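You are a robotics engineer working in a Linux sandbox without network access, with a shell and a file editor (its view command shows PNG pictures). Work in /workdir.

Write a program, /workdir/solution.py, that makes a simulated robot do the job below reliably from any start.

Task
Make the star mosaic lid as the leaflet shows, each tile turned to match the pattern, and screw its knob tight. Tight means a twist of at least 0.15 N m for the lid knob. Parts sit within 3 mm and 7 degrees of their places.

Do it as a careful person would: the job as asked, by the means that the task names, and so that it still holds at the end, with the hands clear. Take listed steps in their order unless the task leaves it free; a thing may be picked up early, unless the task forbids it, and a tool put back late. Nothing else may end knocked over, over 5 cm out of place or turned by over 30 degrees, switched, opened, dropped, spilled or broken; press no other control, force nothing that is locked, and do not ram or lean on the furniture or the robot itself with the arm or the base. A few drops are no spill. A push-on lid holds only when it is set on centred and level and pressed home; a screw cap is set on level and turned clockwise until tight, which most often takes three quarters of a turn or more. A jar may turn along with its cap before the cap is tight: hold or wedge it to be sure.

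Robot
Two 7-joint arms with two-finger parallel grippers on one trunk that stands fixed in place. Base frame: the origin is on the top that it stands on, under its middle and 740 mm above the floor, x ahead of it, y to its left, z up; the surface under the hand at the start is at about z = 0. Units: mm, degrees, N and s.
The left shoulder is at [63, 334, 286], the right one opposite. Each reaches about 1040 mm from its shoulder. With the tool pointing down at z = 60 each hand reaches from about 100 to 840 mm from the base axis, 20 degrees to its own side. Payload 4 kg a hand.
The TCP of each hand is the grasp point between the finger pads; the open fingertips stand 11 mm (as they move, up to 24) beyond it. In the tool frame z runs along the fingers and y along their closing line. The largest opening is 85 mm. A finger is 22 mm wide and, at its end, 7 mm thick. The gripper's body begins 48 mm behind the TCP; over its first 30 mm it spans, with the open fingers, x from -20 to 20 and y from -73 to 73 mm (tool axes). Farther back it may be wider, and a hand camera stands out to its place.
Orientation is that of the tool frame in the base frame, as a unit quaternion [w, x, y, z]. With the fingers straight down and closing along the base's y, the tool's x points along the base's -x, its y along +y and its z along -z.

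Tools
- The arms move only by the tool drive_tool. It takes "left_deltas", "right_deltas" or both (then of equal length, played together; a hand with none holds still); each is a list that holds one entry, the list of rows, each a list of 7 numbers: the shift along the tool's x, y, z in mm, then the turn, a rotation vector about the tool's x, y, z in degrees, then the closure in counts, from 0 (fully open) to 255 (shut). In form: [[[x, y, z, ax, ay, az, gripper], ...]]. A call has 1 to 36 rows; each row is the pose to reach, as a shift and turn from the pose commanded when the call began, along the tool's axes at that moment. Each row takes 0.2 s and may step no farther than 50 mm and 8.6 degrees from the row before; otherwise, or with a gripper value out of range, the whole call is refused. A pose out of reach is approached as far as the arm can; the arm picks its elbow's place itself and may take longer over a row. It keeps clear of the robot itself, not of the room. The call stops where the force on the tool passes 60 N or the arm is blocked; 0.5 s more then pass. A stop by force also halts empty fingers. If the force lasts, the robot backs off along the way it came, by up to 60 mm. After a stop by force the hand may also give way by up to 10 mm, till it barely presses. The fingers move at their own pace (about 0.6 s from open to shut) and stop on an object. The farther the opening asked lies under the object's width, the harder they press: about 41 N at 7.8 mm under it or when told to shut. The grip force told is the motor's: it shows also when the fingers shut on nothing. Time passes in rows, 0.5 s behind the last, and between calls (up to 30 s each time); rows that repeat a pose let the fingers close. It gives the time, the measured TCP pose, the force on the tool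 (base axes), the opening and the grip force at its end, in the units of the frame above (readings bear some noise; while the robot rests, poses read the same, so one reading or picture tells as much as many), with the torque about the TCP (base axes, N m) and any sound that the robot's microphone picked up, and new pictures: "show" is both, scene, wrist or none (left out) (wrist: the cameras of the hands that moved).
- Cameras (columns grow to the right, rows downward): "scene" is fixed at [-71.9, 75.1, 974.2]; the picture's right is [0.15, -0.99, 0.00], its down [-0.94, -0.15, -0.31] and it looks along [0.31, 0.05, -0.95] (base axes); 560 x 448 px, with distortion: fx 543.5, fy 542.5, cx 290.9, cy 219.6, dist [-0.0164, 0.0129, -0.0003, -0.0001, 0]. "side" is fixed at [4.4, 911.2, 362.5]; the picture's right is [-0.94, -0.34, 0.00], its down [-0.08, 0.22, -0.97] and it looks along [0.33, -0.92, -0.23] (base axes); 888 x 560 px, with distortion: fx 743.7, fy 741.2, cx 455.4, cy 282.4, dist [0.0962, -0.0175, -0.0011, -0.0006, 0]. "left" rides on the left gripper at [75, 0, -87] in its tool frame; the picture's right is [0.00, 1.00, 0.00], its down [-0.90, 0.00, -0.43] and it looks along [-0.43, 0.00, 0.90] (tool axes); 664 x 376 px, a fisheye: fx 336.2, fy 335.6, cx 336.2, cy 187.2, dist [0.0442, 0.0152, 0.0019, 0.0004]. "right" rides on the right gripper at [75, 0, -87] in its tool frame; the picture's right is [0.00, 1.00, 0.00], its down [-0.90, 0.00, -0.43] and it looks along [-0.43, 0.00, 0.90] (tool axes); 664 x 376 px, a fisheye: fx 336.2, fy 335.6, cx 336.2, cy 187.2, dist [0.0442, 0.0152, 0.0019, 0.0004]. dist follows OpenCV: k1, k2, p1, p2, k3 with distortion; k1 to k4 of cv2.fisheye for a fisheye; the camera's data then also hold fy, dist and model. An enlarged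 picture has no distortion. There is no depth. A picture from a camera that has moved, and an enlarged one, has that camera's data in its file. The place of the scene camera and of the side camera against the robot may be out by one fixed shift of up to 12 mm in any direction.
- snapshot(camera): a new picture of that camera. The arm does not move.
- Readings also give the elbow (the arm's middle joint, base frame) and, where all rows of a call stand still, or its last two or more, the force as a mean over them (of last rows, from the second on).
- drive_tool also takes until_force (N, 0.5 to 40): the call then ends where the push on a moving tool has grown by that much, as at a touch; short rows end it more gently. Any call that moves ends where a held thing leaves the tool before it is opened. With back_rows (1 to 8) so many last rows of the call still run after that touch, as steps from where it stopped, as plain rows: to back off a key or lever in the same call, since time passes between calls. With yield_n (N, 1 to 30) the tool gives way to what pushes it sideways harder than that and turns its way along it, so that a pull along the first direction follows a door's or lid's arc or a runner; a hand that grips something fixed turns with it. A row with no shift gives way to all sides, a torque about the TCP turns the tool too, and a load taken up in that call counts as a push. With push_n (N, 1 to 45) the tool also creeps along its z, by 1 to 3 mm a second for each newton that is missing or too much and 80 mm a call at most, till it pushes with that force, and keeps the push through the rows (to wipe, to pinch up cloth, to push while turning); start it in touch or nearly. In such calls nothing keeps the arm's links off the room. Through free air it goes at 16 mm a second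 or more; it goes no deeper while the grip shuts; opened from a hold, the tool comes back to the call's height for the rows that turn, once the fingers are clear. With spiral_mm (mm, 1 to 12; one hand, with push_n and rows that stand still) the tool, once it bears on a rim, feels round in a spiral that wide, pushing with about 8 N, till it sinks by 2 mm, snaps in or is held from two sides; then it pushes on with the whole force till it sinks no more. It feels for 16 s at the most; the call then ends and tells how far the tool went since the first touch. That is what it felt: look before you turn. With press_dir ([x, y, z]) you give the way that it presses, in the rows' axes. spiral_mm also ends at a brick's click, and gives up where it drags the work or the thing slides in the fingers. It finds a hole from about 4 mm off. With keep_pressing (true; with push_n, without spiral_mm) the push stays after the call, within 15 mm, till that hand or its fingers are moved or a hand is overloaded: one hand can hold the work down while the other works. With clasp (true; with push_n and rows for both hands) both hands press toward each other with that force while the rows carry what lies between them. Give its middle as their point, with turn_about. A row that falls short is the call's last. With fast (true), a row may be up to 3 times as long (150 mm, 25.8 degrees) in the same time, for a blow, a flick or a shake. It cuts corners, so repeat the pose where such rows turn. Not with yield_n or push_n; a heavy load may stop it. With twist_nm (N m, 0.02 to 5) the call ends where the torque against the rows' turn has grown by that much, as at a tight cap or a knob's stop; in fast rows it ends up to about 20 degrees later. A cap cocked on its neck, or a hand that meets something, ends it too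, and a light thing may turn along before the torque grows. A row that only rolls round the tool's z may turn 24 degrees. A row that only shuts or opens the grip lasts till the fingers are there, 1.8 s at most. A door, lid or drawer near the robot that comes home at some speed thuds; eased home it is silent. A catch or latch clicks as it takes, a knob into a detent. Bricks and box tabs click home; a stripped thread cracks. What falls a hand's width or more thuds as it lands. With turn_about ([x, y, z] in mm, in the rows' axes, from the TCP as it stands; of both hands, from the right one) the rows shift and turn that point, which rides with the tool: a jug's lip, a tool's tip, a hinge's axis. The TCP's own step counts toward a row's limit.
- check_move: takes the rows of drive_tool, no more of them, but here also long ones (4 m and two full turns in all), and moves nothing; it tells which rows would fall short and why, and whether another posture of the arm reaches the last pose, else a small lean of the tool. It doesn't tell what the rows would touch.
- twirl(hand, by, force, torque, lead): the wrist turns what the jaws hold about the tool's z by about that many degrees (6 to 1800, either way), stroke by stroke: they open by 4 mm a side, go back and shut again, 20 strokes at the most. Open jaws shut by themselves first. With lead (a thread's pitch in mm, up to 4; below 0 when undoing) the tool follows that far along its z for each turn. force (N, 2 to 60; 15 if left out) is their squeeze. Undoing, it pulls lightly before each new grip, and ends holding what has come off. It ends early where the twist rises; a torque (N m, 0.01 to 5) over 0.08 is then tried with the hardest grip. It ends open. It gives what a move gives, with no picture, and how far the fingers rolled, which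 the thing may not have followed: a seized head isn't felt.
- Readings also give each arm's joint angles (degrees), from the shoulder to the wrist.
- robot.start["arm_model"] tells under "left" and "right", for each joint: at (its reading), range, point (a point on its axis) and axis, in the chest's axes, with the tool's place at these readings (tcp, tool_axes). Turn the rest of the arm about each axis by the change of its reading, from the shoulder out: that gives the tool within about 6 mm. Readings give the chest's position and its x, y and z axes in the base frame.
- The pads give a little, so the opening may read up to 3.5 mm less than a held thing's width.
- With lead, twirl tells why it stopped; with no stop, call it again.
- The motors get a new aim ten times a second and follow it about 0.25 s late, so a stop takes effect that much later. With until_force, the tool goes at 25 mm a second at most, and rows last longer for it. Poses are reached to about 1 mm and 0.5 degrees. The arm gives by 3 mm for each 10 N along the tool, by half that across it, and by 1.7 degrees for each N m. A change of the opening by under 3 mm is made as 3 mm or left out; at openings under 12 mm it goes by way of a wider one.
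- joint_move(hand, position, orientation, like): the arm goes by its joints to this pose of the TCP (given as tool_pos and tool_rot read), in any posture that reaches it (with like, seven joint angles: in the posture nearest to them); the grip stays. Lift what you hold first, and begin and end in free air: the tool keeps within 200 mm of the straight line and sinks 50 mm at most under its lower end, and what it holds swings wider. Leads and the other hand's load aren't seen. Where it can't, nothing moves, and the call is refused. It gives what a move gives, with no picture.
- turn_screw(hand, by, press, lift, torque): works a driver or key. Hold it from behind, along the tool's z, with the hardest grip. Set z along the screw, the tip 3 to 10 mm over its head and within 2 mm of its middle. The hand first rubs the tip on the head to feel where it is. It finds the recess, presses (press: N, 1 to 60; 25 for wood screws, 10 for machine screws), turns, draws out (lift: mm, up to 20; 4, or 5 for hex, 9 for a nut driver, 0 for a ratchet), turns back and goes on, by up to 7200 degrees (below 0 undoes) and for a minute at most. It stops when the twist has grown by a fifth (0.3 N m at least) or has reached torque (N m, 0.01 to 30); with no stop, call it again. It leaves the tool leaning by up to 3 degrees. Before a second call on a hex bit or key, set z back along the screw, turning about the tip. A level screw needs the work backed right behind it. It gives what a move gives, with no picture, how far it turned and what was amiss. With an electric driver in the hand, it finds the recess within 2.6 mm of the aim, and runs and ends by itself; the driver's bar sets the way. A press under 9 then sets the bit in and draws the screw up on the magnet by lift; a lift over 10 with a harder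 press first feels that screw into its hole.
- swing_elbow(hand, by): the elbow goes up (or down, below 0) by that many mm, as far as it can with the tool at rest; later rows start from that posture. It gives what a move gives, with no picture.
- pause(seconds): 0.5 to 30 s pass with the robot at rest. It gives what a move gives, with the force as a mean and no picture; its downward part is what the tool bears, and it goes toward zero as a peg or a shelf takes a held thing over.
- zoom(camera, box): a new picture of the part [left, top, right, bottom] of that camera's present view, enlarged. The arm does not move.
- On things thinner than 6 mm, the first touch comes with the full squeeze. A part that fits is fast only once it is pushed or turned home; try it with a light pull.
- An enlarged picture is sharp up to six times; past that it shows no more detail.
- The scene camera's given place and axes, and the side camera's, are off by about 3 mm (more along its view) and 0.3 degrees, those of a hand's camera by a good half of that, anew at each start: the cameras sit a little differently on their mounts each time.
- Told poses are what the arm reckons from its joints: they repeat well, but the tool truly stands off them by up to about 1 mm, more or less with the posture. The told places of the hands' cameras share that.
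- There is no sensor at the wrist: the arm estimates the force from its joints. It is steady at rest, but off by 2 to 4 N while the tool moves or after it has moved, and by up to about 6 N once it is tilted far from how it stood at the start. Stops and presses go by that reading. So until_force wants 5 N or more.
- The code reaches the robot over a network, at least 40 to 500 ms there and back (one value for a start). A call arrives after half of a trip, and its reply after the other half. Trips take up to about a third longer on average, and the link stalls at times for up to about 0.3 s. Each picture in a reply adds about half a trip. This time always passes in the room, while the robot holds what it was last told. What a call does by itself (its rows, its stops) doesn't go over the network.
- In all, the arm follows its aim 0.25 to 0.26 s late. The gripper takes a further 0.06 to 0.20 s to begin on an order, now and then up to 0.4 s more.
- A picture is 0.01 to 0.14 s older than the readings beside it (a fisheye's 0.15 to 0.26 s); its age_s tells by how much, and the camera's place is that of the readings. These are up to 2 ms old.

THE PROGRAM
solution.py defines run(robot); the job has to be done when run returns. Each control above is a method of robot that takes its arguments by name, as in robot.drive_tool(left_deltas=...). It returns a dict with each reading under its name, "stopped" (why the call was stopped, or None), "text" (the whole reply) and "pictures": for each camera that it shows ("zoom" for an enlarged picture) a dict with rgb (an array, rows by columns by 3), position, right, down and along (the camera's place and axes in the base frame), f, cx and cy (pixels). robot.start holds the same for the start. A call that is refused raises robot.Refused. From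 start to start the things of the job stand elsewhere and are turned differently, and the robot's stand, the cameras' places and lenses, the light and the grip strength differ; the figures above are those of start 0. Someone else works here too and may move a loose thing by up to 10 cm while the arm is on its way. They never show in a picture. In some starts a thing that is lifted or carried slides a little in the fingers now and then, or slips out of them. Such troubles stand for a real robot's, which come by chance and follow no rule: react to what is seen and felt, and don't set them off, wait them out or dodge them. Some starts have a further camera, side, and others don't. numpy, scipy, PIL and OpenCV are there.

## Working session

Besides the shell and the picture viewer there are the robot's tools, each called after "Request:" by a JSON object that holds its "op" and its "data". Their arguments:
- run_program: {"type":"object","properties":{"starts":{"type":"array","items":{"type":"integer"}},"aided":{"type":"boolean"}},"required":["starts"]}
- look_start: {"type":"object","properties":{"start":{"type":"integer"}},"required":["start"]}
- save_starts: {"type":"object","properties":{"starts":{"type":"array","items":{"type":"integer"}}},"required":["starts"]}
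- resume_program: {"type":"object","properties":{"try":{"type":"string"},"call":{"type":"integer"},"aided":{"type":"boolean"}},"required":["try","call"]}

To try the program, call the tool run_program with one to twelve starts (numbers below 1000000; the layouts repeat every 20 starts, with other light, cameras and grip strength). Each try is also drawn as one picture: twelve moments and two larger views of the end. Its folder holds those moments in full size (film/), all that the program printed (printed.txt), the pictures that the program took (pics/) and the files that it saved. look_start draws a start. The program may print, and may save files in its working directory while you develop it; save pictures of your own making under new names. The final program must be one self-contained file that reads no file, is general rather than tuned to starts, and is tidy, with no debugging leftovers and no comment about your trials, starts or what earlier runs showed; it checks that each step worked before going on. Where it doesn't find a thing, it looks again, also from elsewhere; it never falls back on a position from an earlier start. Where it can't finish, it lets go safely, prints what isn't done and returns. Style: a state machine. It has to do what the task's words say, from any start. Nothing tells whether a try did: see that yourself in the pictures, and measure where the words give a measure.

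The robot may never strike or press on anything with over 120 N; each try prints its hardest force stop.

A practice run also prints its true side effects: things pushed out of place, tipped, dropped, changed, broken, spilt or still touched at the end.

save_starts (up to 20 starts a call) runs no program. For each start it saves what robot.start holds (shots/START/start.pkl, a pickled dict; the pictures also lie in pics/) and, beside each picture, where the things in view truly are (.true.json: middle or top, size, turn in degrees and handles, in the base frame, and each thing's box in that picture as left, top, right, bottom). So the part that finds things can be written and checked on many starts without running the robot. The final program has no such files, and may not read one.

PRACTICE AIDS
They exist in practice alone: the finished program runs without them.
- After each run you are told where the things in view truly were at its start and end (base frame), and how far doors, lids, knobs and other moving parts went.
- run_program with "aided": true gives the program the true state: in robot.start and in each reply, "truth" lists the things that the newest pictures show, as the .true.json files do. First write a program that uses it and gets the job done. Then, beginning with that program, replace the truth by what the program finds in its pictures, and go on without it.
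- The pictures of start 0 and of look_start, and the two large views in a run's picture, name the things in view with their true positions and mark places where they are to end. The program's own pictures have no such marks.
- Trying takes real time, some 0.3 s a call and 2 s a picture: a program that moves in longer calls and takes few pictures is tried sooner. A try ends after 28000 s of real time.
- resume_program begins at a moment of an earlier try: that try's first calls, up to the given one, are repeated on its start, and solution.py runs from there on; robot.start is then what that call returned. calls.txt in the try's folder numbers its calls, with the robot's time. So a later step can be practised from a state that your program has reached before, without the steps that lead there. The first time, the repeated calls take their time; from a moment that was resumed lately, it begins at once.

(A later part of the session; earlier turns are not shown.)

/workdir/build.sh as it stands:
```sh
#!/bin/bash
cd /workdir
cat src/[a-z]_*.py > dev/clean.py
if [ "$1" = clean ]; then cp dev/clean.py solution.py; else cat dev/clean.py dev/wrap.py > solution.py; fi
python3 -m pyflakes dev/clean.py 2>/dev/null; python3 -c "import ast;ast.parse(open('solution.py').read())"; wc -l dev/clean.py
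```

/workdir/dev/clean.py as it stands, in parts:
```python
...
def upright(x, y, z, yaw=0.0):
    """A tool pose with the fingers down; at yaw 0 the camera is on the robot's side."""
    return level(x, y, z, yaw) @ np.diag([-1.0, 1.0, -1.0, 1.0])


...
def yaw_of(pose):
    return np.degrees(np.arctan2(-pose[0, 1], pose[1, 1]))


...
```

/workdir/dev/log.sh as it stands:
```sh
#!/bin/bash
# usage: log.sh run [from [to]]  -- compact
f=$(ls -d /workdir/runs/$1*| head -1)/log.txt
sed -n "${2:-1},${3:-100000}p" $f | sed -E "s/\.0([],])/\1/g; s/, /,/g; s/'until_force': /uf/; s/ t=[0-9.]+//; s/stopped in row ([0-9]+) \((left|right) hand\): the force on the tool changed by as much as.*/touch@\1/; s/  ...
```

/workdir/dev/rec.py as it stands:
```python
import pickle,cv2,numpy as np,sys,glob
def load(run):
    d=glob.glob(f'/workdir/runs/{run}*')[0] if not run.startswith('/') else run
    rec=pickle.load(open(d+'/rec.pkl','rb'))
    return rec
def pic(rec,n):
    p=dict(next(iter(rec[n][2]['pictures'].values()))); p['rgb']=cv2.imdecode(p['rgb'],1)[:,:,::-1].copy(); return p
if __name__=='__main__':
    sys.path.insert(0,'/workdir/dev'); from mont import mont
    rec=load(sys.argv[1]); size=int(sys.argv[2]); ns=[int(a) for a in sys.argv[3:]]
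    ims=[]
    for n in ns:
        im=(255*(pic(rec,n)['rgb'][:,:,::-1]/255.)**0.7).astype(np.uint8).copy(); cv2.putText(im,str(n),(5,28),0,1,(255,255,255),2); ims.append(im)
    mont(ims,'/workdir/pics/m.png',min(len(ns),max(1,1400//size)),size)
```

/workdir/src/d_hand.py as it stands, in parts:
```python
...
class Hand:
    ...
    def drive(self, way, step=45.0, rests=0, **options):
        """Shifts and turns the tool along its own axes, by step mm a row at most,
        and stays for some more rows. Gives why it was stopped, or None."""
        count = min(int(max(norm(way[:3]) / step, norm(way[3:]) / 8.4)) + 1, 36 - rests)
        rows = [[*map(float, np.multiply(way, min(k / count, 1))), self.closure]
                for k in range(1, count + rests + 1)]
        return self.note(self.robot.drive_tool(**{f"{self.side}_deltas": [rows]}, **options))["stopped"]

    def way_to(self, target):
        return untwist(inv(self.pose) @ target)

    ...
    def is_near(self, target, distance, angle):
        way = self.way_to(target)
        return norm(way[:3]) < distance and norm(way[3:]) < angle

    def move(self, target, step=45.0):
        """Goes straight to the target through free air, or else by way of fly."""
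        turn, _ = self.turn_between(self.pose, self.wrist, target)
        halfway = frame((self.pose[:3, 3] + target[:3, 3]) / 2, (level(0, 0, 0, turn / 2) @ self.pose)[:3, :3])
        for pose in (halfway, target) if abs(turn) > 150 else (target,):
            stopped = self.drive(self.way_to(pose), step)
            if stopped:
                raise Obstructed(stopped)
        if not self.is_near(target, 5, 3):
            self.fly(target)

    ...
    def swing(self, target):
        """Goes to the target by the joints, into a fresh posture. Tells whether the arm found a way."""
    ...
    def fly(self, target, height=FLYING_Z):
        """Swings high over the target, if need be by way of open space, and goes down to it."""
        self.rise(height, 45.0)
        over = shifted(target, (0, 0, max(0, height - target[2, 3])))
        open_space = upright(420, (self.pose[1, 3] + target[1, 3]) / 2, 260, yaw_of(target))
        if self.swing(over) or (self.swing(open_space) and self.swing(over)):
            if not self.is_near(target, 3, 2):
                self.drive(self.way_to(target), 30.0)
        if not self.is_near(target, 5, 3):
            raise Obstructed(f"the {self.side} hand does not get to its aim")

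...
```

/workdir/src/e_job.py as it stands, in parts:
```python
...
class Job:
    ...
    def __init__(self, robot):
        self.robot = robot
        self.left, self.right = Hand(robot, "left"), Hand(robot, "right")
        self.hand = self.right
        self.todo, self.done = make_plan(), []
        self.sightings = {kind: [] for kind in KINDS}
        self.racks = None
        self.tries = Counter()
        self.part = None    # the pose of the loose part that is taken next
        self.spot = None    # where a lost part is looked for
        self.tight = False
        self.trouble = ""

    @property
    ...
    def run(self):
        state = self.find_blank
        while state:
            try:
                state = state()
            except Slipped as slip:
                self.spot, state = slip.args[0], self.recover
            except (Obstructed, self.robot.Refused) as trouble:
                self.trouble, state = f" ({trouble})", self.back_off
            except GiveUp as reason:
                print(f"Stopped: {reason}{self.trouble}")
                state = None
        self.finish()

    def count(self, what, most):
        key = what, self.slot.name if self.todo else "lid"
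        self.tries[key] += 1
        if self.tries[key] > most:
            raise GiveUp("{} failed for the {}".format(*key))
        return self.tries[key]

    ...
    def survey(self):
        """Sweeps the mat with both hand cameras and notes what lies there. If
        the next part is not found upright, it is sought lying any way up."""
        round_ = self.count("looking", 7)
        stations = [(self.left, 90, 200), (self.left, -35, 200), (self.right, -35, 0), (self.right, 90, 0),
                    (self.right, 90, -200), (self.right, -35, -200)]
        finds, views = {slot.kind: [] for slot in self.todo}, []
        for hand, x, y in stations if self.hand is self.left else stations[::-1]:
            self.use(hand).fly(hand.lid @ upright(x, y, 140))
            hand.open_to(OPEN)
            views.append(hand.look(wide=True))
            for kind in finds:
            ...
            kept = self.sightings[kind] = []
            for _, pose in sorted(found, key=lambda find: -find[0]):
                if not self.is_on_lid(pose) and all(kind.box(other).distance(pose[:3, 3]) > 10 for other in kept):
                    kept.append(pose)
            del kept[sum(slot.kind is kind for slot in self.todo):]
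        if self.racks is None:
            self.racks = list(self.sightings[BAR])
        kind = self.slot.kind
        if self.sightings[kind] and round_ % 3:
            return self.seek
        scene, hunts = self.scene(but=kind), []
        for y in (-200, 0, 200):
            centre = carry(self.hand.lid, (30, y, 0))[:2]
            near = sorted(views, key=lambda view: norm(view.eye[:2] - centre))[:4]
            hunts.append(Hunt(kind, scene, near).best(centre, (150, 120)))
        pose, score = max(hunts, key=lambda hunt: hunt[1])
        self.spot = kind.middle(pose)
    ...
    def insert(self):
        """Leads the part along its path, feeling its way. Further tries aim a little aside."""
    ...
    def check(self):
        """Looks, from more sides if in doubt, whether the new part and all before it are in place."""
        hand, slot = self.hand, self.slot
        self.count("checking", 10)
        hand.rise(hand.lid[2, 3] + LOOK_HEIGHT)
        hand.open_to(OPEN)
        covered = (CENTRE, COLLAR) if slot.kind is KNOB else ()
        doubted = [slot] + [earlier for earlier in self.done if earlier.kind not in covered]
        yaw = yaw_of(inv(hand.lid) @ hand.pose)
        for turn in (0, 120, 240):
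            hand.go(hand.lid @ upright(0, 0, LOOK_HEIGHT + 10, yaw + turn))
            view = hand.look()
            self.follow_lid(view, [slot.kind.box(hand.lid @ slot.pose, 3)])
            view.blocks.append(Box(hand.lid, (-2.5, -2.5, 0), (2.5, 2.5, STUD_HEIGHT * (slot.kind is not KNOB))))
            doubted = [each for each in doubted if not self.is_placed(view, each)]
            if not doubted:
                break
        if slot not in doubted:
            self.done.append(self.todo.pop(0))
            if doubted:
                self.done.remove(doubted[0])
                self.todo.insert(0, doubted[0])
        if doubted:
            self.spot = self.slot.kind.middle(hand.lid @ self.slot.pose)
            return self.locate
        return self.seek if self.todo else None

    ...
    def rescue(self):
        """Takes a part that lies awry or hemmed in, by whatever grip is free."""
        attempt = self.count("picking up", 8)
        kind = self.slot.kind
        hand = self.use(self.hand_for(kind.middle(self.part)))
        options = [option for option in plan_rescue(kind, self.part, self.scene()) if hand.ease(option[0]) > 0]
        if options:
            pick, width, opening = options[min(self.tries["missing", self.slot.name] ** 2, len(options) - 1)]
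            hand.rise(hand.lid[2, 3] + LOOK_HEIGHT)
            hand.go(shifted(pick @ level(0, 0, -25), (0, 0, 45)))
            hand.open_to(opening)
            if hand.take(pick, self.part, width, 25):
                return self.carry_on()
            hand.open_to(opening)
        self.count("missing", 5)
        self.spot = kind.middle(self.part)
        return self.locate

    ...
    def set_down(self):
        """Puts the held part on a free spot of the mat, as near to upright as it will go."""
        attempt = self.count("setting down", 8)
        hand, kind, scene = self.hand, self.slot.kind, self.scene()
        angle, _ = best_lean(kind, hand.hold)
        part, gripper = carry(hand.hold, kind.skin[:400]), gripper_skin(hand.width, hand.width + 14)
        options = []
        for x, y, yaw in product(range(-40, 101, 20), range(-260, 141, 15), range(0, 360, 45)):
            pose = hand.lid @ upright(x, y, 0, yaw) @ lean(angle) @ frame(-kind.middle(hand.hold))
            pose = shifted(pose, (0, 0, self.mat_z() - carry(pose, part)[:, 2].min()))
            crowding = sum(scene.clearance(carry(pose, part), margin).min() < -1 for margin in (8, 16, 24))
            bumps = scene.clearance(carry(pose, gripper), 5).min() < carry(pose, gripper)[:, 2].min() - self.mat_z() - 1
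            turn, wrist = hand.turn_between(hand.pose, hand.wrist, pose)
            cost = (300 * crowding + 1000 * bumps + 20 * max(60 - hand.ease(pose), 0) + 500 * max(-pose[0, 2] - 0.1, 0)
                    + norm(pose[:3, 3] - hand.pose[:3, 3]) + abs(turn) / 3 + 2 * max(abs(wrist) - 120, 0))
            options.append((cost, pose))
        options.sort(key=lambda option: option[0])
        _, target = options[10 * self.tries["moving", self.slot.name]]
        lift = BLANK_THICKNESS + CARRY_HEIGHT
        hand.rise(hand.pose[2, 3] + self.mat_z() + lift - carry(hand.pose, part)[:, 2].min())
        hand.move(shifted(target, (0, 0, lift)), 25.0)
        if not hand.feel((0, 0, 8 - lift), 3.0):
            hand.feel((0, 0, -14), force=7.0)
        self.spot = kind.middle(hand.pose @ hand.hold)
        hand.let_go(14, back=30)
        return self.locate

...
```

```bash
cd /workdir && python3 - <<'EOF'
import re
p='src/d_hand.py'; s=open(p).read()
old=s[s.index("        open_space = upright(420,"):s.index("        if not self.is_near(target, 5, 3):\n            raise Obstructed")]
new='''        detours = [upright(420, (self.pose[1, 3] + target[1, 3]) / 2, z, yaw_of(target) + turn)
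                   for z, turn in ((300, 0), (360, 90), (330, -90))]
        if self.swing(over) or any(self.swing(detour) and self.swing(over) for detour in detours):
            if not self.is_near(target, 3, 2):
                self.drive(self.way_to(target), 30.0)
'''
s=s.replace(old,new); open(p,'w').write(s)
p='src/e_job.py'; s=open(p).read()
s=s.replace('''        self.tight = False
        self.trouble = ""
''','''        self.tight = False
''')
s=s.replace('''                self.trouble, state = f" ({trouble})", self.back_off
            except GiveUp as reason:
                print(f"Stopped: {reason}{self.trouble}")
''','''                print(f"Backing off: {trouble}")
                state = self.back_off
            except GiveUp as reason:
                print(f"Giving up: {reason}")
''')
s=s.replace('attempt = self.count("picking up", 8)','self.count("picking up", 8)').replace('attempt = self.count("setting down", 8)','self.count("setting down", 8)')
s=s.replace('round_ = self.count("looking", 7)','attempt = self.count("looking", 7)').replace("and round_ % 3","and attempt % 3")
s=s.replace('''        if slot not in doubted:
            self.done.append(self.todo.pop(0))
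            if doubted:
                self.done.remove(doubted[0])
                self.todo.insert(0, doubted[0])
        if doubted:
''','''        if slot not in doubted:
            self.done.append(self.todo.pop(0))
        self.todo[:0] = [each for each in self.done if each in doubted]
        self.done = [each for each in self.done if each not in doubted]
        if doubted:
''')
open(p,'w').write(s)
EOF
./build.sh
```

```text
1484 dev/clean.py
```

Request:
{"op": "run_program", "data": {"starts": [0,9,17,18,1,2,4,5,6,7]}}

```text
start 0: the program ran to its end; ended at 2112 s after 972 calls; force stops 2, the hardest at 60 N; side effects: none; picture: runs/016_start0/film.png
truly, at the start (base frame, mm): frame bar middle [217.0, 330.0, 44.0], turned -90.0 degrees; frame bar middle [275.0, 330.0, 44.0], turned -90.0 degrees; frame bar middle [333.0, 330.0, 44.0], turned -90.0 degrees; frame bar middle [391.0, 330.0, 44.0], turned -90.0 degrees; centre tile middle [282.0, -68.0, 34.0], turned -90.0 degrees; point tile middle [212.0, 0.0, 34.0], turned 0.0 degrees; point tile middle [212.0, -136.0, 34.0], turned -90.0 degrees; point tile middle [282.0, -136.0, 34.0], turned -180.0 degrees; point tile middle [352.0, -68.0, 34.0], turned -90.0 degrees; corner tile middle [212.0, -68.0, 34.0], turned 90.0 degrees; corner tile middle [282.0, 0.0, 34.0], turned 0.0 degrees; corner tile middle [352.0, 0.0, 34.0], turned -90.0 degrees; corner tile middle [352.0, -136.0, 34.0], turned 0.0 degrees; wooden collar middle [407.0, 160.0, 32.0], turned -90.0 degrees; lid knob middle [407.0, 90.0, 36.0], turned -90.0 degrees; mosaic lid leaflet middle [583.0, 216.0, 133.0], turned -89.0 degrees
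truly, at the end (base frame, mm): frame bar middle [220.0, 118.0, 47.0], turned -90.0 degrees; frame bar middle [325.0, 132.0, 47.0], turned -90.0 degrees; frame bar middle [280.0, 72.0, 47.0], turned 180.0 degrees; frame bar middle [265.0, 178.0, 47.0], turned 0.0 degrees; centre tile middle [272.0, 125.0, 46.0], turned -90.0 degrees; point tile middle [303.0, 125.0, 46.0], turned -90.0 degrees; point tile middle [242.0, 125.0, 46.0], turned 90.0 degrees; point tile middle [272.0, 95.0, 46.0], turned -180.0 degrees; point tile middle [273.0, 156.0, 46.0], turned 0.0 degrees; corner tile middle [303.0, 95.0, 46.0], turned -90.0 degrees; corner tile middle [303.0, 155.0, 46.0], turned 0.0 degrees; corner tile middle [242.0, 95.0, 46.0], turned -180.0 degrees; corner tile middle [243.0, 155.0, 46.0], turned 90.0 degrees; wooden collar middle [273.0, 125.0, 58.0], turned -90.0 degrees; lid knob middle [407.0, 90.0, 36.0], turned -90.0 degrees; white tray middle [177.0, -685.0, 15.0], turned -90.0 degrees
Backing off: the right hand does not get to its aim
Backing off: the left hand does not get to its aim
Giving up: locating failed for the centre tile
Not done: centre tile, knob
calls 968 real 1543 {}

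start 9: the program ran to its end; ended at 1543 s after 786 calls; force stops 0; side effects: none; picture: runs/016_start9/film.png
truly, at the start (base frame, mm): frame bar middle [217.0, 180.0, 44.0], turned -90.0 degrees; frame bar middle [275.0, 180.0, 44.0], turned -90.0 degrees; frame bar middle [333.0, 180.0, 44.0], turned -90.0 degrees; frame bar middle [391.0, 180.0, 44.0], turned -90.0 degrees; centre tile middle [282.0, -218.0, 34.0], turned -90.0 degrees; point tile middle [212.0, -150.0, 34.0], turned 0.0 degrees; point tile middle [212.0, -286.0, 34.0], turned -90.0 degrees; point tile middle [282.0, -286.0, 34.0], turned -180.0 degrees; point tile middle [352.0, -218.0, 34.0], turned -90.0 degrees; corner tile middle [212.0, -218.0, 34.0], turned 90.0 degrees; corner tile middle [282.0, -150.0, 34.0], turned 0.0 degrees; corner tile middle [352.0, -150.0, 34.0], turned -90.0 degrees; corner tile middle [352.0, -286.0, 34.0], turned 0.0 degrees; wooden collar middle [407.0, 10.0, 32.0], turned -90.0 degrees; lid knob middle [407.0, -60.0, 36.0], turned -90.0 degrees; mosaic lid leaflet middle [585.0, -39.0, 133.0], turned -91.0 degrees
truly, at the end (base frame, mm): frame bar middle [220.0, -33.0, 47.0], turned -89.0 degrees; frame bar middle [280.0, -78.0, 47.0], turned -179.0 degrees; frame bar middle [264.0, 28.0, 47.0], turned 1.0 degrees; frame bar middle [325.0, -17.0, 47.0], turned -89.0 degrees; centre tile middle [272.0, -25.0, 46.0], turned -90.0 degrees; point tile middle [242.0, -25.0, 46.0], turned 91.0 degrees; point tile middle [272.0, -55.0, 46.0], turned -180.0 degrees; point tile middle [272.0, 5.0, 46.0], turned 1.0 degrees; point tile middle [302.0, -24.0, 46.0], turned -89.0 degrees; corner tile middle [242.0, 5.0, 46.0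], turned 91.0 degrees; corner tile middle [302.0, 6.0, 46.0], turned 1.0 degrees; corner tile middle [303.0, -55.0, 46.0], turned -89.0 degrees; corner tile middle [242.0, -55.0, 46.0], turned -180.0 degrees; wooden collar middle [272.0, -25.0, 58.0], turned -89.0 degrees; lid knob middle [272.0, -25.0, 72.0], turned -104.0 degrees
Backing off: the left hand does not get to its aim
Giving up: looking failed for the collar
Not done: collar
calls 782 real 1364 {}

start 17: the program ran to its end; ended at 1075 s after 498 calls; force stops 0; side effects: none; picture: runs/016_start17/film.png
truly, at the start (base frame, mm): frame bar middle [217.0, 230.0, 44.0], turned -90.0 degrees; frame bar middle [275.0, 230.0, 44.0], turned -90.0 degrees; frame bar middle [333.0, 230.0, 44.0], turned -90.0 degrees; frame bar middle [391.0, 230.0, 44.0], turned -90.0 degrees; centre tile middle [282.0, -168.0, 34.0], turned -90.0 degrees; point tile middle [212.0, -100.0, 34.0], turned 0.0 degrees; point tile middle [212.0, -236.0, 34.0], turned -90.0 degrees; point tile middle [282.0, -236.0, 34.0], turned -180.0 degrees; point tile middle [352.0, -168.0, 34.0], turned -90.0 degrees; corner tile middle [212.0, -168.0, 34.0], turned 90.0 degrees; corner tile middle [282.0, -100.0, 34.0], turned 0.0 degrees; corner tile middle [352.0, -100.0, 34.0], turned -90.0 degrees; corner tile middle [352.0, -236.0, 34.0], turned 0.0 degrees; wooden collar middle [407.0, 60.0, 32.0], turned -90.0 degrees; lid knob middle [407.0, -10.0, 36.0], turned -90.0 degrees; lid blank middle [272.0, 25.0, 50.0], turned -90.0 degrees
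truly, at the end (base frame, mm): frame bar middle [217.0, 230.0, 44.0], turned -90.0 degrees; frame bar middle [325.0, 33.0, 47.0], turned -90.0 degrees; frame bar middle [333.0, 230.0, 44.0], turned -90.0 degrees; frame bar middle [265.0, 78.0, 47.0], turned 0.0 degrees; centre tile middle [272.0, 25.0, 46.0], turned -90.0 degrees; point tile middle [271.0, -6.0, 46.0], turned -179.0 degrees; point tile middle [240.0, 24.0, 46.0], turned 90.0 degrees; point tile middle [303.0, 24.0, 46.0], turned -89.0 degrees; point tile middle [270.0, 56.0, 46.0], turned 0.0 degrees; corner tile middle [212.0, -168.0, 34.0], turned 90.0 degrees; corner tile middle [301.0, 55.0, 46.0], turned -1.0 degrees; corner tile middle [302.0, -9.0, 46.0], turned -91.0 degrees; corner tile middle [352.0, -236.0, 34.0], turned 0.0 degrees; wooden collar middle [407.0, 60.0, 32.0], turned -90.0 degrees; lid knob middle [407.0, -10.0, 36.0], turned -90.0 degrees; white tray middle [177.0, -785.0, 15.0], turned -90.0 degrees
Giving up: missing failed for the far right corner tile
Not done: far right corner tile, near left corner tile, near right corner tile, right bar, near bar, collar, knob
calls 498 real 794 {}

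start 18: the program ran to its end; ended at 2518 s after 1002 calls; force stops 2, the hardest at 61 N; side effects: none; picture: runs/016_start18/film.png
truly, at the start (base frame, mm): frame bar middle [267.0, 180.0, 44.0], turned -90.0 degrees; frame bar middle [325.0, 180.0, 44.0], turned -90.0 degrees; frame bar middle [383.0, 180.0, 44.0], turned -90.0 degrees; frame bar middle [441.0, 180.0, 44.0], turned -90.0 degrees; centre tile middle [332.0, -218.0, 34.0], turned -90.0 degrees; point tile middle [262.0, -150.0, 34.0], turned 0.0 degrees; point tile middle [262.0, -286.0, 34.0], turned -90.0 degrees; point tile middle [332.0, -286.0, 34.0], turned 180.0 degrees; point tile middle [402.0, -218.0, 34.0], turned -90.0 degrees; corner tile middle [262.0, -218.0, 34.0], turned 90.0 degrees; corner tile middle [332.0, -150.0, 34.0], turned 0.0 degrees; corner tile middle [402.0, -150.0, 34.0], turned -90.0 degrees; corner tile middle [402.0, -286.0, 34.0], turned 0.0 degrees; wooden collar middle [457.0, 10.0, 32.0], turned -90.0 degrees; lid knob middle [457.0, -60.0, 36.0], turned -90.0 degrees; mosaic lid leaflet middle [640.0, -62.0, 133.0], turned -91.0 degrees
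truly, at the end (base frame, mm): frame bar middle [270.0, -32.0, 47.0], turned -91.0 degrees; frame bar middle [375.0, -18.0, 47.0], turned -90.0 degrees; frame bar middle [329.0, -78.0, 47.0], turned 180.0 degrees; frame bar middle [315.0, 27.0, 47.0], turned 0.0 degrees; centre tile middle [322.0, -25.0, 46.0], turned -90.0 degrees; point tile middle [322.0, 5.0, 46.0], turned -1.0 degrees; point tile middle [292.0, -25.0, 46.0], turned 89.0 degrees; point tile middle [323.0, -55.0, 46.0], turned 180.0 degrees; point tile middle [353.0, -25.0, 46.0], turned -90.0 degrees; corner tile middle [353.0, -55.0, 46.0], turned -90.0 degrees; corner tile middle [353.0, 5.0, 46.0], turned 0.0 degrees; corner tile middle [292.0, -55.0, 46.0], turned -180.0 degrees; corner tile middle [292.0, 5.0, 46.0], turned 89.0 degrees; wooden collar middle [323.0, -26.0, 58.0], turned -91.0 degrees; lid knob middle [457.0, -60.0, 36.0], turned -90.0 degrees
Backing off: the left hand does not get to its aim
Backing off: the left hand does not get to its aim
Giving up: locating failed for the centre tile
Not done: centre tile, knob
calls 1002 real 1881 {}

start 1: the program ran to its end; ended at 1016 s after 494 calls; force stops 0; side effects: none; picture: runs/016_start1/film.png
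truly, at the start (base frame, mm): frame bar middle [217.0, 230.0, 44.0], turned -90.0 degrees; frame bar middle [275.0, 230.0, 44.0], turned -90.0 degrees; frame bar middle [333.0, 230.0, 44.0], turned -90.0 degrees; frame bar middle [391.0, 230.0, 44.0], turned -90.0 degrees; centre tile middle [282.0, -168.0, 34.0], turned -90.0 degrees; point tile middle [212.0, -100.0, 34.0], turned 0.0 degrees; point tile middle [212.0, -236.0, 34.0], turned -90.0 degrees; point tile middle [282.0, -236.0, 34.0], turned -180.0 degrees; point tile middle [352.0, -168.0, 34.0], turned -90.0 degrees; corner tile middle [212.0, -168.0, 34.0], turned 90.0 degrees; corner tile middle [282.0, -100.0, 34.0], turned 0.0 degrees; corner tile middle [352.0, -100.0, 34.0], turned -90.0 degrees; corner tile middle [352.0, -236.0, 34.0], turned 0.0 degrees; wooden collar middle [407.0, 60.0, 32.0], turned -90.0 degrees; lid knob middle [407.0, -10.0, 36.0], turned -90.0 degrees; lid blank middle [272.0, 25.0, 50.0], turned -90.0 degrees
truly, at the end (base frame, mm): frame bar middle [217.0, 230.0, 44.0], turned -90.0 degrees; frame bar middle [325.0, 32.0, 47.0], turned -90.0 degrees; frame bar middle [333.0, 230.0, 44.0], turned -90.0 degrees; frame bar middle [265.0, 78.0, 47.0], turned 0.0 degrees; centre tile middle [273.0, 25.0, 46.0], turned -90.0 degrees; point tile middle [241.0, 24.0, 46.0], turned 90.0 degrees; point tile middle [271.0, 56.0, 46.0], turned 0.0 degrees; point tile middle [271.0, -6.0, 46.0], turned -179.0 degrees; point tile middle [303.0, 24.0, 46.0], turned -90.0 degrees; corner tile middle [212.0, -168.0, 34.0], turned 90.0 degrees; corner tile middle [282.0, -100.0, 34.0], turned 0.0 degrees; corner tile middle [302.0, 55.0, 46.0], turned -1.0 degrees; corner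 tile middle [352.0, -236.0, 34.0], turned 0.0 degrees; wooden collar middle [407.0, 60.0, 32.0], turned -90.0 degrees; lid knob middle [407.0, -10.0, 36.0], turned -90.0 degrees; white tray middle [177.0, -785.0, 15.0], turned -90.0 degrees
Giving up: missing failed for the far left corner tile
Not done: far left corner tile, far right corner tile, near left corner tile, near right corner tile, right bar, near bar, collar, knob
calls 494 real 754 {}

start 2: the program ran to its end; ended at 1259 s after 543 calls; force stops 0; side effects: none; picture: runs/016_start2/film.png
truly, at the start (base frame, mm): frame bar middle [217.0, 180.0, 44.0], turned -90.0 degrees; frame bar middle [275.0, 180.0, 44.0], turned -90.0 degrees; frame bar middle [333.0, 180.0, 44.0], turned -90.0 degrees; frame bar middle [391.0, 180.0, 44.0], turned -90.0 degrees; centre tile middle [282.0, -218.0, 34.0], turned -90.0 degrees; point tile middle [212.0, -150.0, 34.0], turned 0.0 degrees; point tile middle [212.0, -286.0, 34.0], turned -90.0 degrees; point tile middle [282.0, -286.0, 34.0], turned -180.0 degrees; point tile middle [352.0, -218.0, 34.0], turned -90.0 degrees; corner tile middle [212.0, -218.0, 34.0], turned 90.0 degrees; corner tile middle [282.0, -150.0, 34.0], turned 0.0 degrees; corner tile middle [352.0, -150.0, 34.0], turned -90.0 degrees; corner tile middle [352.0, -286.0, 34.0], turned 0.0 degrees; wooden collar middle [407.0, 10.0, 32.0], turned -90.0 degrees; lid knob middle [407.0, -60.0, 36.0], turned -90.0 degrees; mosaic lid leaflet middle [594.0, -11.0, 133.0], turned -88.0 degrees
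truly, at the end (base frame, mm): frame bar middle [219.0, -33.0, 47.0], turned -90.0 degrees; frame bar middle [325.0, -18.0, 47.0], turned -90.0 degrees; frame bar middle [279.0, -78.0, 47.0], turned -180.0 degrees; frame bar middle [265.0, 28.0, 47.0], turned -180.0 degrees; centre tile middle [272.0, -25.0, 46.0], turned -90.0 degrees; point tile middle [241.0, -26.0, 46.0], turned 90.0 degrees; point tile middle [272.0, -55.0, 46.0], turned -180.0 degrees; point tile middle [272.0, 6.0, 46.0], turned 0.0 degrees; point tile middle [303.0, -25.0, 46.0], turned -90.0 degrees; corner tile middle [242.0, 4.0, 46.0], turned 90.0 degrees; corner tile middle [302.0, 5.0, 46.0], turned 0.0 degrees; corner tile middle [303.0, -55.0, 46.0], turned -89.0 degrees; corner tile middle [242.0, -56.0, 46.0], turned -180.0 degrees; wooden collar middle [272.0, -25.0, 58.0], turned -90.0 degrees; lid knob middle [272.0, -25.0, 72.0], turned -97.0 degrees
calls 543 real 1115 {}

start 4: the program ran to its end; ended at 989 s after 491 calls; force stops 0; side effects: none; picture: runs/016_start4/film.png
truly, at the start (base frame, mm): frame bar middle [267.0, 230.0, 44.0], turned -90.0 degrees; frame bar middle [325.0, 230.0, 44.0], turned -90.0 degrees; frame bar middle [383.0, 230.0, 44.0], turned -90.0 degrees; frame bar middle [441.0, 230.0, 44.0], turned -90.0 degrees; centre tile middle [332.0, -168.0, 34.0], turned -90.0 degrees; point tile middle [262.0, -100.0, 34.0], turned 0.0 degrees; point tile middle [262.0, -236.0, 34.0], turned -90.0 degrees; point tile middle [332.0, -236.0, 34.0], turned -180.0 degrees; point tile middle [402.0, -168.0, 34.0], turned -90.0 degrees; corner tile middle [262.0, -168.0, 34.0], turned 90.0 degrees; corner tile middle [332.0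, -100.0, 34.0], turned 0.0 degrees; corner tile middle [402.0, -100.0, 34.0], turned -90.0 degrees; corner tile middle [402.0, -236.0, 34.0], turned 0.0 degrees; wooden collar middle [457.0, 60.0, 32.0], turned -90.0 degrees; lid knob middle [457.0, -10.0, 36.0], turned -90.0 degrees; lid blank middle [322.0, 25.0, 50.0], turned -90.0 degrees
truly, at the end (base frame, mm): frame bar middle [267.0, 230.0, 44.0], turned -90.0 degrees; frame bar middle [325.0, 230.0, 44.0], turned -90.0 degrees; frame bar middle [316.0, 78.0, 47.0], turned 0.0 degrees; frame bar middle [375.0, 33.0, 47.0], turned -90.0 degrees; centre tile middle [322.0, 26.0, 46.0], turned -89.0 degrees; point tile middle [291.0, 25.0, 46.0], turned 91.0 degrees; point tile middle [322.0, -5.0, 46.0], turned 180.0 degrees; point tile middle [353.0, 24.0, 46.0], turned -90.0 degrees; point tile middle [321.0, 56.0, 46.0], turned 0.0 degrees; corner tile middle [262.0, -168.0, 34.0], turned 90.0 degrees; corner tile middle [353.0, 55.0, 46.0], turned 0.0 degrees; corner tile middle [402.0, -100.0, 34.0], turned -90.0 degrees; corner tile middle [402.0, -236.0, 34.0], turned 0.0 degrees; wooden collar middle [457.0, 60.0, 32.0], turned -90.0 degrees; lid knob middle [457.0, -10.0, 36.0], turned -90.0 degrees; white tray middle [227.0, -785.0, 15.0], turned -90.0 degrees
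Giving up: missing failed for the far left corner tile
Not done: far left corner tile, far right corner tile, near left corner tile, near right corner tile, right bar, near bar, collar, knob
calls 491 real 727 {}

start 5: the program ran to its end; ended at 1098 s after 520 calls; force stops 0; side effects: none; picture: runs/016_start5/film.png
truly, at the start (base frame, mm): frame bar middle [267.0, 230.0, 44.0], turned -90.0 degrees; frame bar middle [325.0, 230.0, 44.0], turned -90.0 degrees; frame bar middle [383.0, 230.0, 44.0], turned -90.0 degrees; frame bar middle [441.0, 230.0, 44.0], turned -90.0 degrees; centre tile middle [332.0, -168.0, 34.0], turned -90.0 degrees; point tile middle [262.0, -100.0, 34.0], turned 0.0 degrees; point tile middle [262.0, -236.0, 34.0], turned -90.0 degrees; point tile middle [332.0, -236.0, 34.0], turned -180.0 degrees; point tile middle [402.0, -168.0, 34.0], turned -90.0 degrees; corner tile middle [262.0, -168.0, 34.0], turned 90.0 degrees; corner tile middle [332.0, -100.0, 34.0], turned 0.0 degrees; corner tile middle [402.0, -100.0, 34.0], turned -90.0 degrees; corner tile middle [402.0, -236.0, 34.0], turned 0.0 degrees; wooden collar middle [457.0, 60.0, 32.0], turned -90.0 degrees; lid knob middle [457.0, -10.0, 36.0], turned -90.0 degrees; lid blank middle [322.0, 25.0, 50.0], turned -90.0 degrees
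truly, at the end (base frame, mm): frame bar middle [270.0, 18.0, 47.0], turned -89.0 degrees; frame bar middle [315.0, 78.0, 47.0], turned 1.0 degrees; frame bar middle [330.0, -27.0, 47.0], turned 1.0 degrees; frame bar middle [375.0, 33.0, 47.0], turned -89.0 degrees; centre tile middle [322.0, 26.0, 46.0], turned -90.0 degrees; point tile middle [322.0, -4.0, 46.0], turned -179.0 degrees; point tile middle [292.0, 25.0, 46.0], turned 91.0 degrees; point tile middle [322.0, 56.0, 46.0], turned 1.0 degrees; point tile middle [352.0, 26.0, 46.0], turned -90.0 degrees; corner tile middle [292.0, -5.0, 46.0], turned -179.0 degrees; corner tile middle [352.0, 56.0, 46.0], turned 1.0 degrees; corner tile middle [291.0, 55.0, 46.0], turned 91.0 degrees; corner tile middle [353.0, -4.0, 46.0], turned -89.0 degrees; wooden collar middle [322.0, 25.0, 58.0], turned -90.0 degrees; lid knob middle [322.0, 25.0, 72.0], turned -104.0 degrees; white tray middle [227.0, -785.0, 15.0], turned -90.0 degrees
calls 520 real 1041 {}

start 6: the program ran to its end; ended at 1121 s after 532 calls; force stops 0; side effects: none; picture: runs/016_start6/film.png
truly, at the start (base frame, mm): frame bar middle [217.0, 230.0, 44.0], turned -90.0 degrees; frame bar middle [275.0, 230.0, 44.0], turned -90.0 degrees; frame bar middle [333.0, 230.0, 44.0], turned -90.0 degrees; frame bar middle [391.0, 230.0, 44.0], turned -90.0 degrees; centre tile middle [282.0, -168.0, 34.0], turned -90.0 degrees; point tile middle [212.0, -100.0, 34.0], turned 0.0 degrees; point tile middle [212.0, -236.0, 34.0], turned -90.0 degrees; point tile middle [282.0, -236.0, 34.0], turned -180.0 degrees; point tile middle [352.0, -168.0, 34.0], turned -90.0 degrees; corner tile middle [212.0, -168.0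, 34.0], turned 90.0 degrees; corner tile middle [282.0, -100.0, 34.0], turned 0.0 degrees; corner tile middle [352.0, -100.0, 34.0], turned -90.0 degrees; corner tile middle [352.0, -236.0, 34.0], turned 0.0 degrees; wooden collar middle [407.0, 60.0, 32.0], turned -90.0 degrees; lid knob middle [407.0, -10.0, 36.0], turned -90.0 degrees; mosaic lid leaflet middle [598.0, -5.0, 133.0], turned -90.0 degrees
truly, at the end (base frame, mm): frame bar middle [220.0, 17.0, 47.0], turned -89.0 degrees; frame bar middle [264.0, 78.0, 47.0], turned -179.0 degrees; frame bar middle [280.0, -27.0, 47.0], turned 1.0 degrees; frame bar middle [325.0, 33.0, 47.0], turned -89.0 degrees; centre tile middle [273.0, 25.0, 46.0], turned -90.0 degrees; point tile middle [272.0, -5.0, 46.0], turned -180.0 degrees; point tile middle [242.0, 25.0, 46.0], turned 91.0 degrees; point tile middle [303.0, 26.0, 46.0], turned -89.0 degrees; point tile middle [272.0, 56.0, 46.0], turned 1.0 degrees; corner tile middle [242.0, -5.0, 46.0], turned -179.0 degrees; corner tile middle [302.0, 56.0, 46.0], turned 1.0 degrees; corner tile middle [303.0, -4.0, 46.0], turned -89.0 degrees; corner tile middle [242.0, 55.0, 46.0], turned 91.0 degrees; wooden collar middle [272.0, 26.0, 58.0], turned -89.0 degrees; lid knob middle [272.0, 25.0, 72.0], turned -105.0 degrees; white tray middle [177.0, -785.0, 15.0], turned -90.0 degrees
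calls 532 real 1024 {}

start 7: the program ran to its end; ended at 1928 s after 930 calls; force stops 0; side effects: none; picture: runs/016_start7/film.png
truly, at the start (base frame, mm): frame bar middle [217.0, 230.0, 44.0], turned -90.0 degrees; frame bar middle [275.0, 230.0, 44.0], turned -90.0 degrees; frame bar middle [333.0, 230.0, 44.0], turned -90.0 degrees; frame bar middle [391.0, 230.0, 44.0], turned -90.0 degrees; centre tile middle [282.0, -168.0, 34.0], turned -90.0 degrees; point tile middle [212.0, -100.0, 34.0], turned 0.0 degrees; point tile middle [212.0, -236.0, 34.0], turned -90.0 degrees; point tile middle [282.0, -236.0, 34.0], turned -180.0 degrees; point tile middle [352.0, -168.0, 34.0], turned -90.0 degrees; corner tile middle [212.0, -168.0, 34.0], turned 90.0 degrees; corner tile middle [282.0, -100.0, 34.0], turned 0.0 degrees; corner tile middle [352.0, -100.0, 34.0], turned -90.0 degrees; corner tile middle [352.0, -236.0, 34.0], turned 0.0 degrees; wooden collar middle [407.0, 60.0, 32.0], turned -90.0 degrees; lid knob middle [407.0, -10.0, 36.0], turned -90.0 degrees; mosaic lid leaflet middle [583.0, 25.0, 133.0], turned -89.0 degrees
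truly, at the end (base frame, mm): frame bar middle [220.0, 18.0, 47.0], turned -90.0 degrees; frame bar middle [325.0, 33.0, 47.0], turned -90.0 degrees; frame bar middle [265.0, 78.0, 47.0], turned 0.0 degrees; frame bar middle [280.0, -27.0, 47.0], turned 0.0 degrees; centre tile middle [272.0, 25.0, 46.0], turned -91.0 degrees; point tile middle [242.0, 25.0, 46.0], turned 90.0 degrees; point tile middle [272.0, 56.0, 46.0], turned 0.0 degrees; point tile middle [272.0, -5.0, 46.0], turned 180.0 degrees; point tile middle [303.0, 25.0, 46.0], turned -90.0 degrees; corner tile middle [242.0, -5.0, 46.0], turned 180.0 degrees; corner tile middle [302.0, 55.0, 46.0], turned 0.0 degrees; corner tile middle [242.0, 56.0, 46.0], turned 90.0 degrees; corner tile middle [302.0, -5.0, 46.0], turned -90.0 degrees; wooden collar middle [273.0, 26.0, 58.0], turned -90.0 degrees; lid knob middle [407.0, -10.0, 36.0], turned -90.0 degrees; white tray middle [177.0, -785.0, 15.0], turned -90.0 degrees
Backing off: the left hand does not get to its aim
Giving up: looking failed for the centre tile
Not done: centre tile, knob
calls 930 real 1489 {}
```

```bash
cd /workdir; for s in 1 4 17; do echo "== $s"; W=200 dev/log.sh 016_start$s/ | grep -E "^[A-Z]|STOP|RAISED|hunt|rescue|fit|REFUSED|zoom" | grep -v touch@ | sed -n '/SEEK far left corner/,$p' | awk '/^LOCATE/{n++} n<3' | tail -32 | cut -c1-170; done
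```

```text
== 1
== 4
== 17sed: can't read /workdir/runs/016_start1/calls.txt/log.txt: Not a directory
sed: can't read /workdir/runs/016_start4/calls.txt/log.txt: Not a directory
sed: can't read /workdir/runs/016_start17/calls.txt/log.txt: Not a directory
```

```bash
cd /workdir && sed -i 's#^f=.*#d=/workdir/runs/$1; [ -d $d ] || d=$(ls -d /workdir/runs/$1*| head -1); f=$d/log.txt#' dev/log.sh && sed -i "s#d=glob.glob(f'/workdir/runs/{run}\*')\[0\] if#d=(glob.glob(f'/workdir/runs/{run}')+glob.glob(f'/workdir/runs/{run}*'))[0] if#" dev/rec.py && cat dev/replay.py && for s in 1 4 17; do echo "== $s"; W=200 dev/log.sh 016_start$s | grep -E "^[A-Z]|STOP|RAISED|hunt|rescue|fit|REFUSED|zoom" | grep -v touch@ | sed -n '/SEEK far left corner/,$p' | awk '/^LOCATE/{n++} n<3' | grep -v "n=1 " | tail -22 | cut -c1-170; done
```

```text
"""Replays a recorded try against the dev build and hands every fit_part call to a hook."""
import sys,importlib.util,glob,pickle,cv2,numpy as np
sys.path.insert(0,'/workdir/dev')
from rec import load
class Done(BaseException): pass
class Fake:
    class Refused(Exception): pass
    def __init__(s,rec): s.rec=rec; s.n=0; s.start=s.full(0)
    def full(s,n):
        o=dict(s.rec[n][2]); o['pictures']={k:dict(p,rgb=cv2.imdecode(p['rgb'],1)[:,:,::-1].copy()) for k,p in o['pictures'].items()}; return o
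    def __getattr__(s,name):
        def f(**kw):
            s.n+=1
            if s.n>=len(s.rec) or s.rec[s.n][0]!=name: raise Done(f'diverged at {s.n} {name}')
            return s.full(s.n)
        return f
def module(path):
    sp=importlib.util.spec_from_file_location('sol',path); m=importlib.util.module_from_spec(sp); sys.modules['sol']=m; sp.loader.exec_module(m); return m
def harvest(run):
    """all looks of a run: call number, state, side, hand pose, width, lid, E, cast, slot index, hold, part"""
    d=glob.glob(f'/workdir/runs/{run}*')[0]; m=module(d+'/solution.py'); rb=Fake(load(d)); out=[]
    job=m.Job(rb); m._job[0]=job; look=m.Hand.look
    def spy(h,*a,**k):
        v=look(h,*a,**k); st=[l for l in m._lines if l[0]!=' '][-1].split()[0]
        out.append(dict(n=rb.n,state=st,side=h.side,pose=h.pose,width=h.width,lid=h.lid,cam=h.pose@h.mount,cast=h.cast,k=len(job.done),hold=job.hold,part=job.part)); return v
    m.Hand.look=spy
    try: job.run()
    except Done as e: print(e)
    pickle.dump(out,open(d+'/looks.pkl','wb')); return out
def looks(run):
    d=glob.glob(f'/workdir/runs/{run}*')[0]
    try: return pickle.load(open(d+'/looks.pkl','rb'))
    except FileNotFoundError: return harvest(run)
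def draw(v,curves,s=1,gamma=.6):
    im=(255*(v.rgb/255)**gamma).astype(np.uint8)[:,:,::-1].copy(); im=cv2.resize(im,None,fx=s,fy=s,interpolation=cv2.INTER_CUBIC)
    for P in curves:
        for u in v.project(P): cv2.circle(im,tuple(int(16*((c+.5)*s-.5)) for c in u),12,(255,255,0),-1,cv2.LINE_AA,4)
    return im
== 1
 #291 zoom right
 fit corner tile n=25 lid:[26.04 33.43 -0.45 0.02 0.02 -0.99] vs guess:[-4.26 3.13 -0.45 0.02 0.02 -0.99] e=0.84 c=0.88
LOCATE far left corner tile
 hunt corner tile about [303. 55.] mid=[301.07 55.58 45.14] x=[ 1. -0.01 -0.01] up=[0.01 0.03 1. ] score=0.76 (7.6s)
PRESS far left corner tile
CHECK far left corner tile
 #321 zoom right
 fit corner tile n=25 lid:[26.86 34.11 -1.22 1.65 -0.07 0.15] vs guess:[-3.44 3.81 -1.22 1.65 -0.07 0.15] e=0.77 c=0.89
 #326 zoom right
 fit corner tile n=25 lid:[26.1 33.39 0.13 -0.39 -0.13 -1.16] vs guess:[-4.2 3.09 0.13 -0.39 -0.13 -1.16] e=0.79 c=0.90
 #331 zoom right
 fit corner tile n=25 lid:[26.05 33.46 -0.03 -0.05 -0.47 -0.92] vs guess:[-4.25 3.16 -0.03 -0.05 -0.47 -0.92] e=0.83 c=0.87
LOCATE far left corner tile
 hunt corner tile about [303. 55.] mid=[301.06 55.51 45.52] x=[ 1. -0.04 0.01] up=[-0.01 0.09 1. ] score=0.75 (5.9s)
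PRESS far left corner tile
CHECK far left corner tile
 #361 zoom right
 fit corner tile n=25 lid:[33.04 27.22 -1.07 1.12 0.76 0.16] vs guess:[ 2.74 -3.08 -1.07 1.12 0.76 0.16] e=0.78 c=0.92
 #366 zoom right
 fit corner tile n=25 lid:[26.07 33.5 -0.09 0.05 -0.2 -1.28] vs guess:[-4.23 3.2 -0.09 0.05 -0.2 -1.28] e=0.78 c=0.91
 #371 zoom right
 fit corner tile n=25 lid:[25.92 33.28 -0.18 0.13 -0.2 -0.99] vs guess:[-4.38 2.98 -0.18 0.13 -0.2 -0.99] e=0.83 c=0.89
== 4
 #290 zoom right
 fit corner tile n=25 lid:[34.27 27.45 -0.9 -0.25 -0.41 -0.53] vs guess:[ 3.97 -2.85 -0.9 -0.25 -0.41 -0.53] e=0.94 c=0.99
LOCATE far left corner tile
 hunt corner tile about [353. 56.] mid=[352.71 55.28 45.08] x=[ 1. 0.01 -0.01] up=[0.01 0.01 1. ] score=1.28 (7.6s)
PRESS far left corner tile
CHECK far left corner tile
 #318 zoom right
 fit corner tile n=25 lid:[33.34 27.31 -0.36 1.66 1.16 1.03] vs guess:[ 3.04 -2.99 -0.36 1.66 1.16 1.03] e=0.80 c=0.99
 #323 zoom right
 fit corner tile n=25 lid:[26.93 33.41 -0.24 -0.66 -0.31 -0.27] vs guess:[-3.37 3.11 -0.24 -0.66 -0.31 -0.27] e=0.79 c=0.99
 #328 zoom right
 fit corner tile n=25 lid:[33.24 26.25 -0.99 -0.72 0.43 0.02] vs guess:[ 2.94 -4.05 -0.99 -0.72 0.43 0.02] e=0.86 c=1.00
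LOCATE far left corner tile
 hunt corner tile about [353. 56.] mid=[352. 54.18 46.13] x=[ 0.99 -0.04 -0.11] up=[0.11 0.06 0.99] score=1.37 (5.9s)
PRESS far left corner tile
CHECK far left corner tile
 #358 zoom right
 fit corner tile n=25 lid:[27.38 33.79 -1.15 1.22 0.05 0.6 ] vs guess:[-2.92 3.49 -1.15 1.22 0.05 0.6 ] e=0.81 c=0.99
 #363 zoom right
 fit corner tile n=25 lid:[26.7 33.32 -0.4 -0.66 -0.05 -0.24] vs guess:[-3.6 3.02 -0.4 -0.66 -0.05 -0.24] e=0.80 c=0.99
 #368 zoom right
 fit corner tile n=25 lid:[26.37 33.05 -0.42 0.52 0.5 0.05] vs guess:[-3.93 2.75 -0.42 0.52 0.5 0.05] e=0.87 c=0.98
== 17
 fit corner tile n=9 lid:[ 79.16 99.44 -11.91 -0. -0.05 0.08] vs guess:[-0.97 0.03 0.1 0. -0.05 0.29] e=0.88 c=0.99
GRASP far left corner tile
BRING far left corner tile
 #340 zoom left
 fit corner tile n=63 lid:[28.93 27.96 39.55 -0.12 -0.33 0.38] vs guess:[ 0.4 0.04 0.35 0. -0.45 0.41] e=0.80 c=0.88
INSERT far left corner tile
CHECK far left corner tile
 #352 zoom left
 fit corner tile n=25 lid:[31.65 26.49 -0.04 -0.08 -0.05 -0.86] vs guess:[ 1.35 -3.81 -0.04 -0.08 -0.05 -0.86] e=0.87 c=0.99
 #357 zoom left
 fit corner tile n=25 lid:[28.41 29.87 0.02 0.65 0.64 -0.86] vs guess:[-1.89 -0.43 0.02 0.65 0.64 -0.86] e=0.94 c=0.99
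SEEK far right corner tile
 #364 zoom right
 fit corner tile n=9 lid:[ 79. -125.62 -12.06 0.05 -0.05 -90.34] vs guess:[ 0.16 -0.89 -0.08 0.05 -0. 0.16] e=0.87 c=0.99
GRASP far right corner tile
BRING far right corner tile
 #371 zoom right
 fit corner tile n=63 lid:[ 29.31 -33.68 40.26 0.86 -0.49 -90.04] vs guess:[0.03 0.47 0.45 0.5 0. 0.08] e=0.85 c=0.92
INSERT far right corner tile
 #373 r n=12 d=[-0.5,0.1,22.5,0,-0,-0,255] {uf9.0} -> p=[300.6,-9,92.9] F=[0.6,1.8,2.9] w=0.0 j=[32,34,-30,112,25,41,-76] STOP stopped in row 12 (right hand): the held th
 RAISED Slipped [301.26 -9.37 78.7 ]
RECOVER far right corner tile
```

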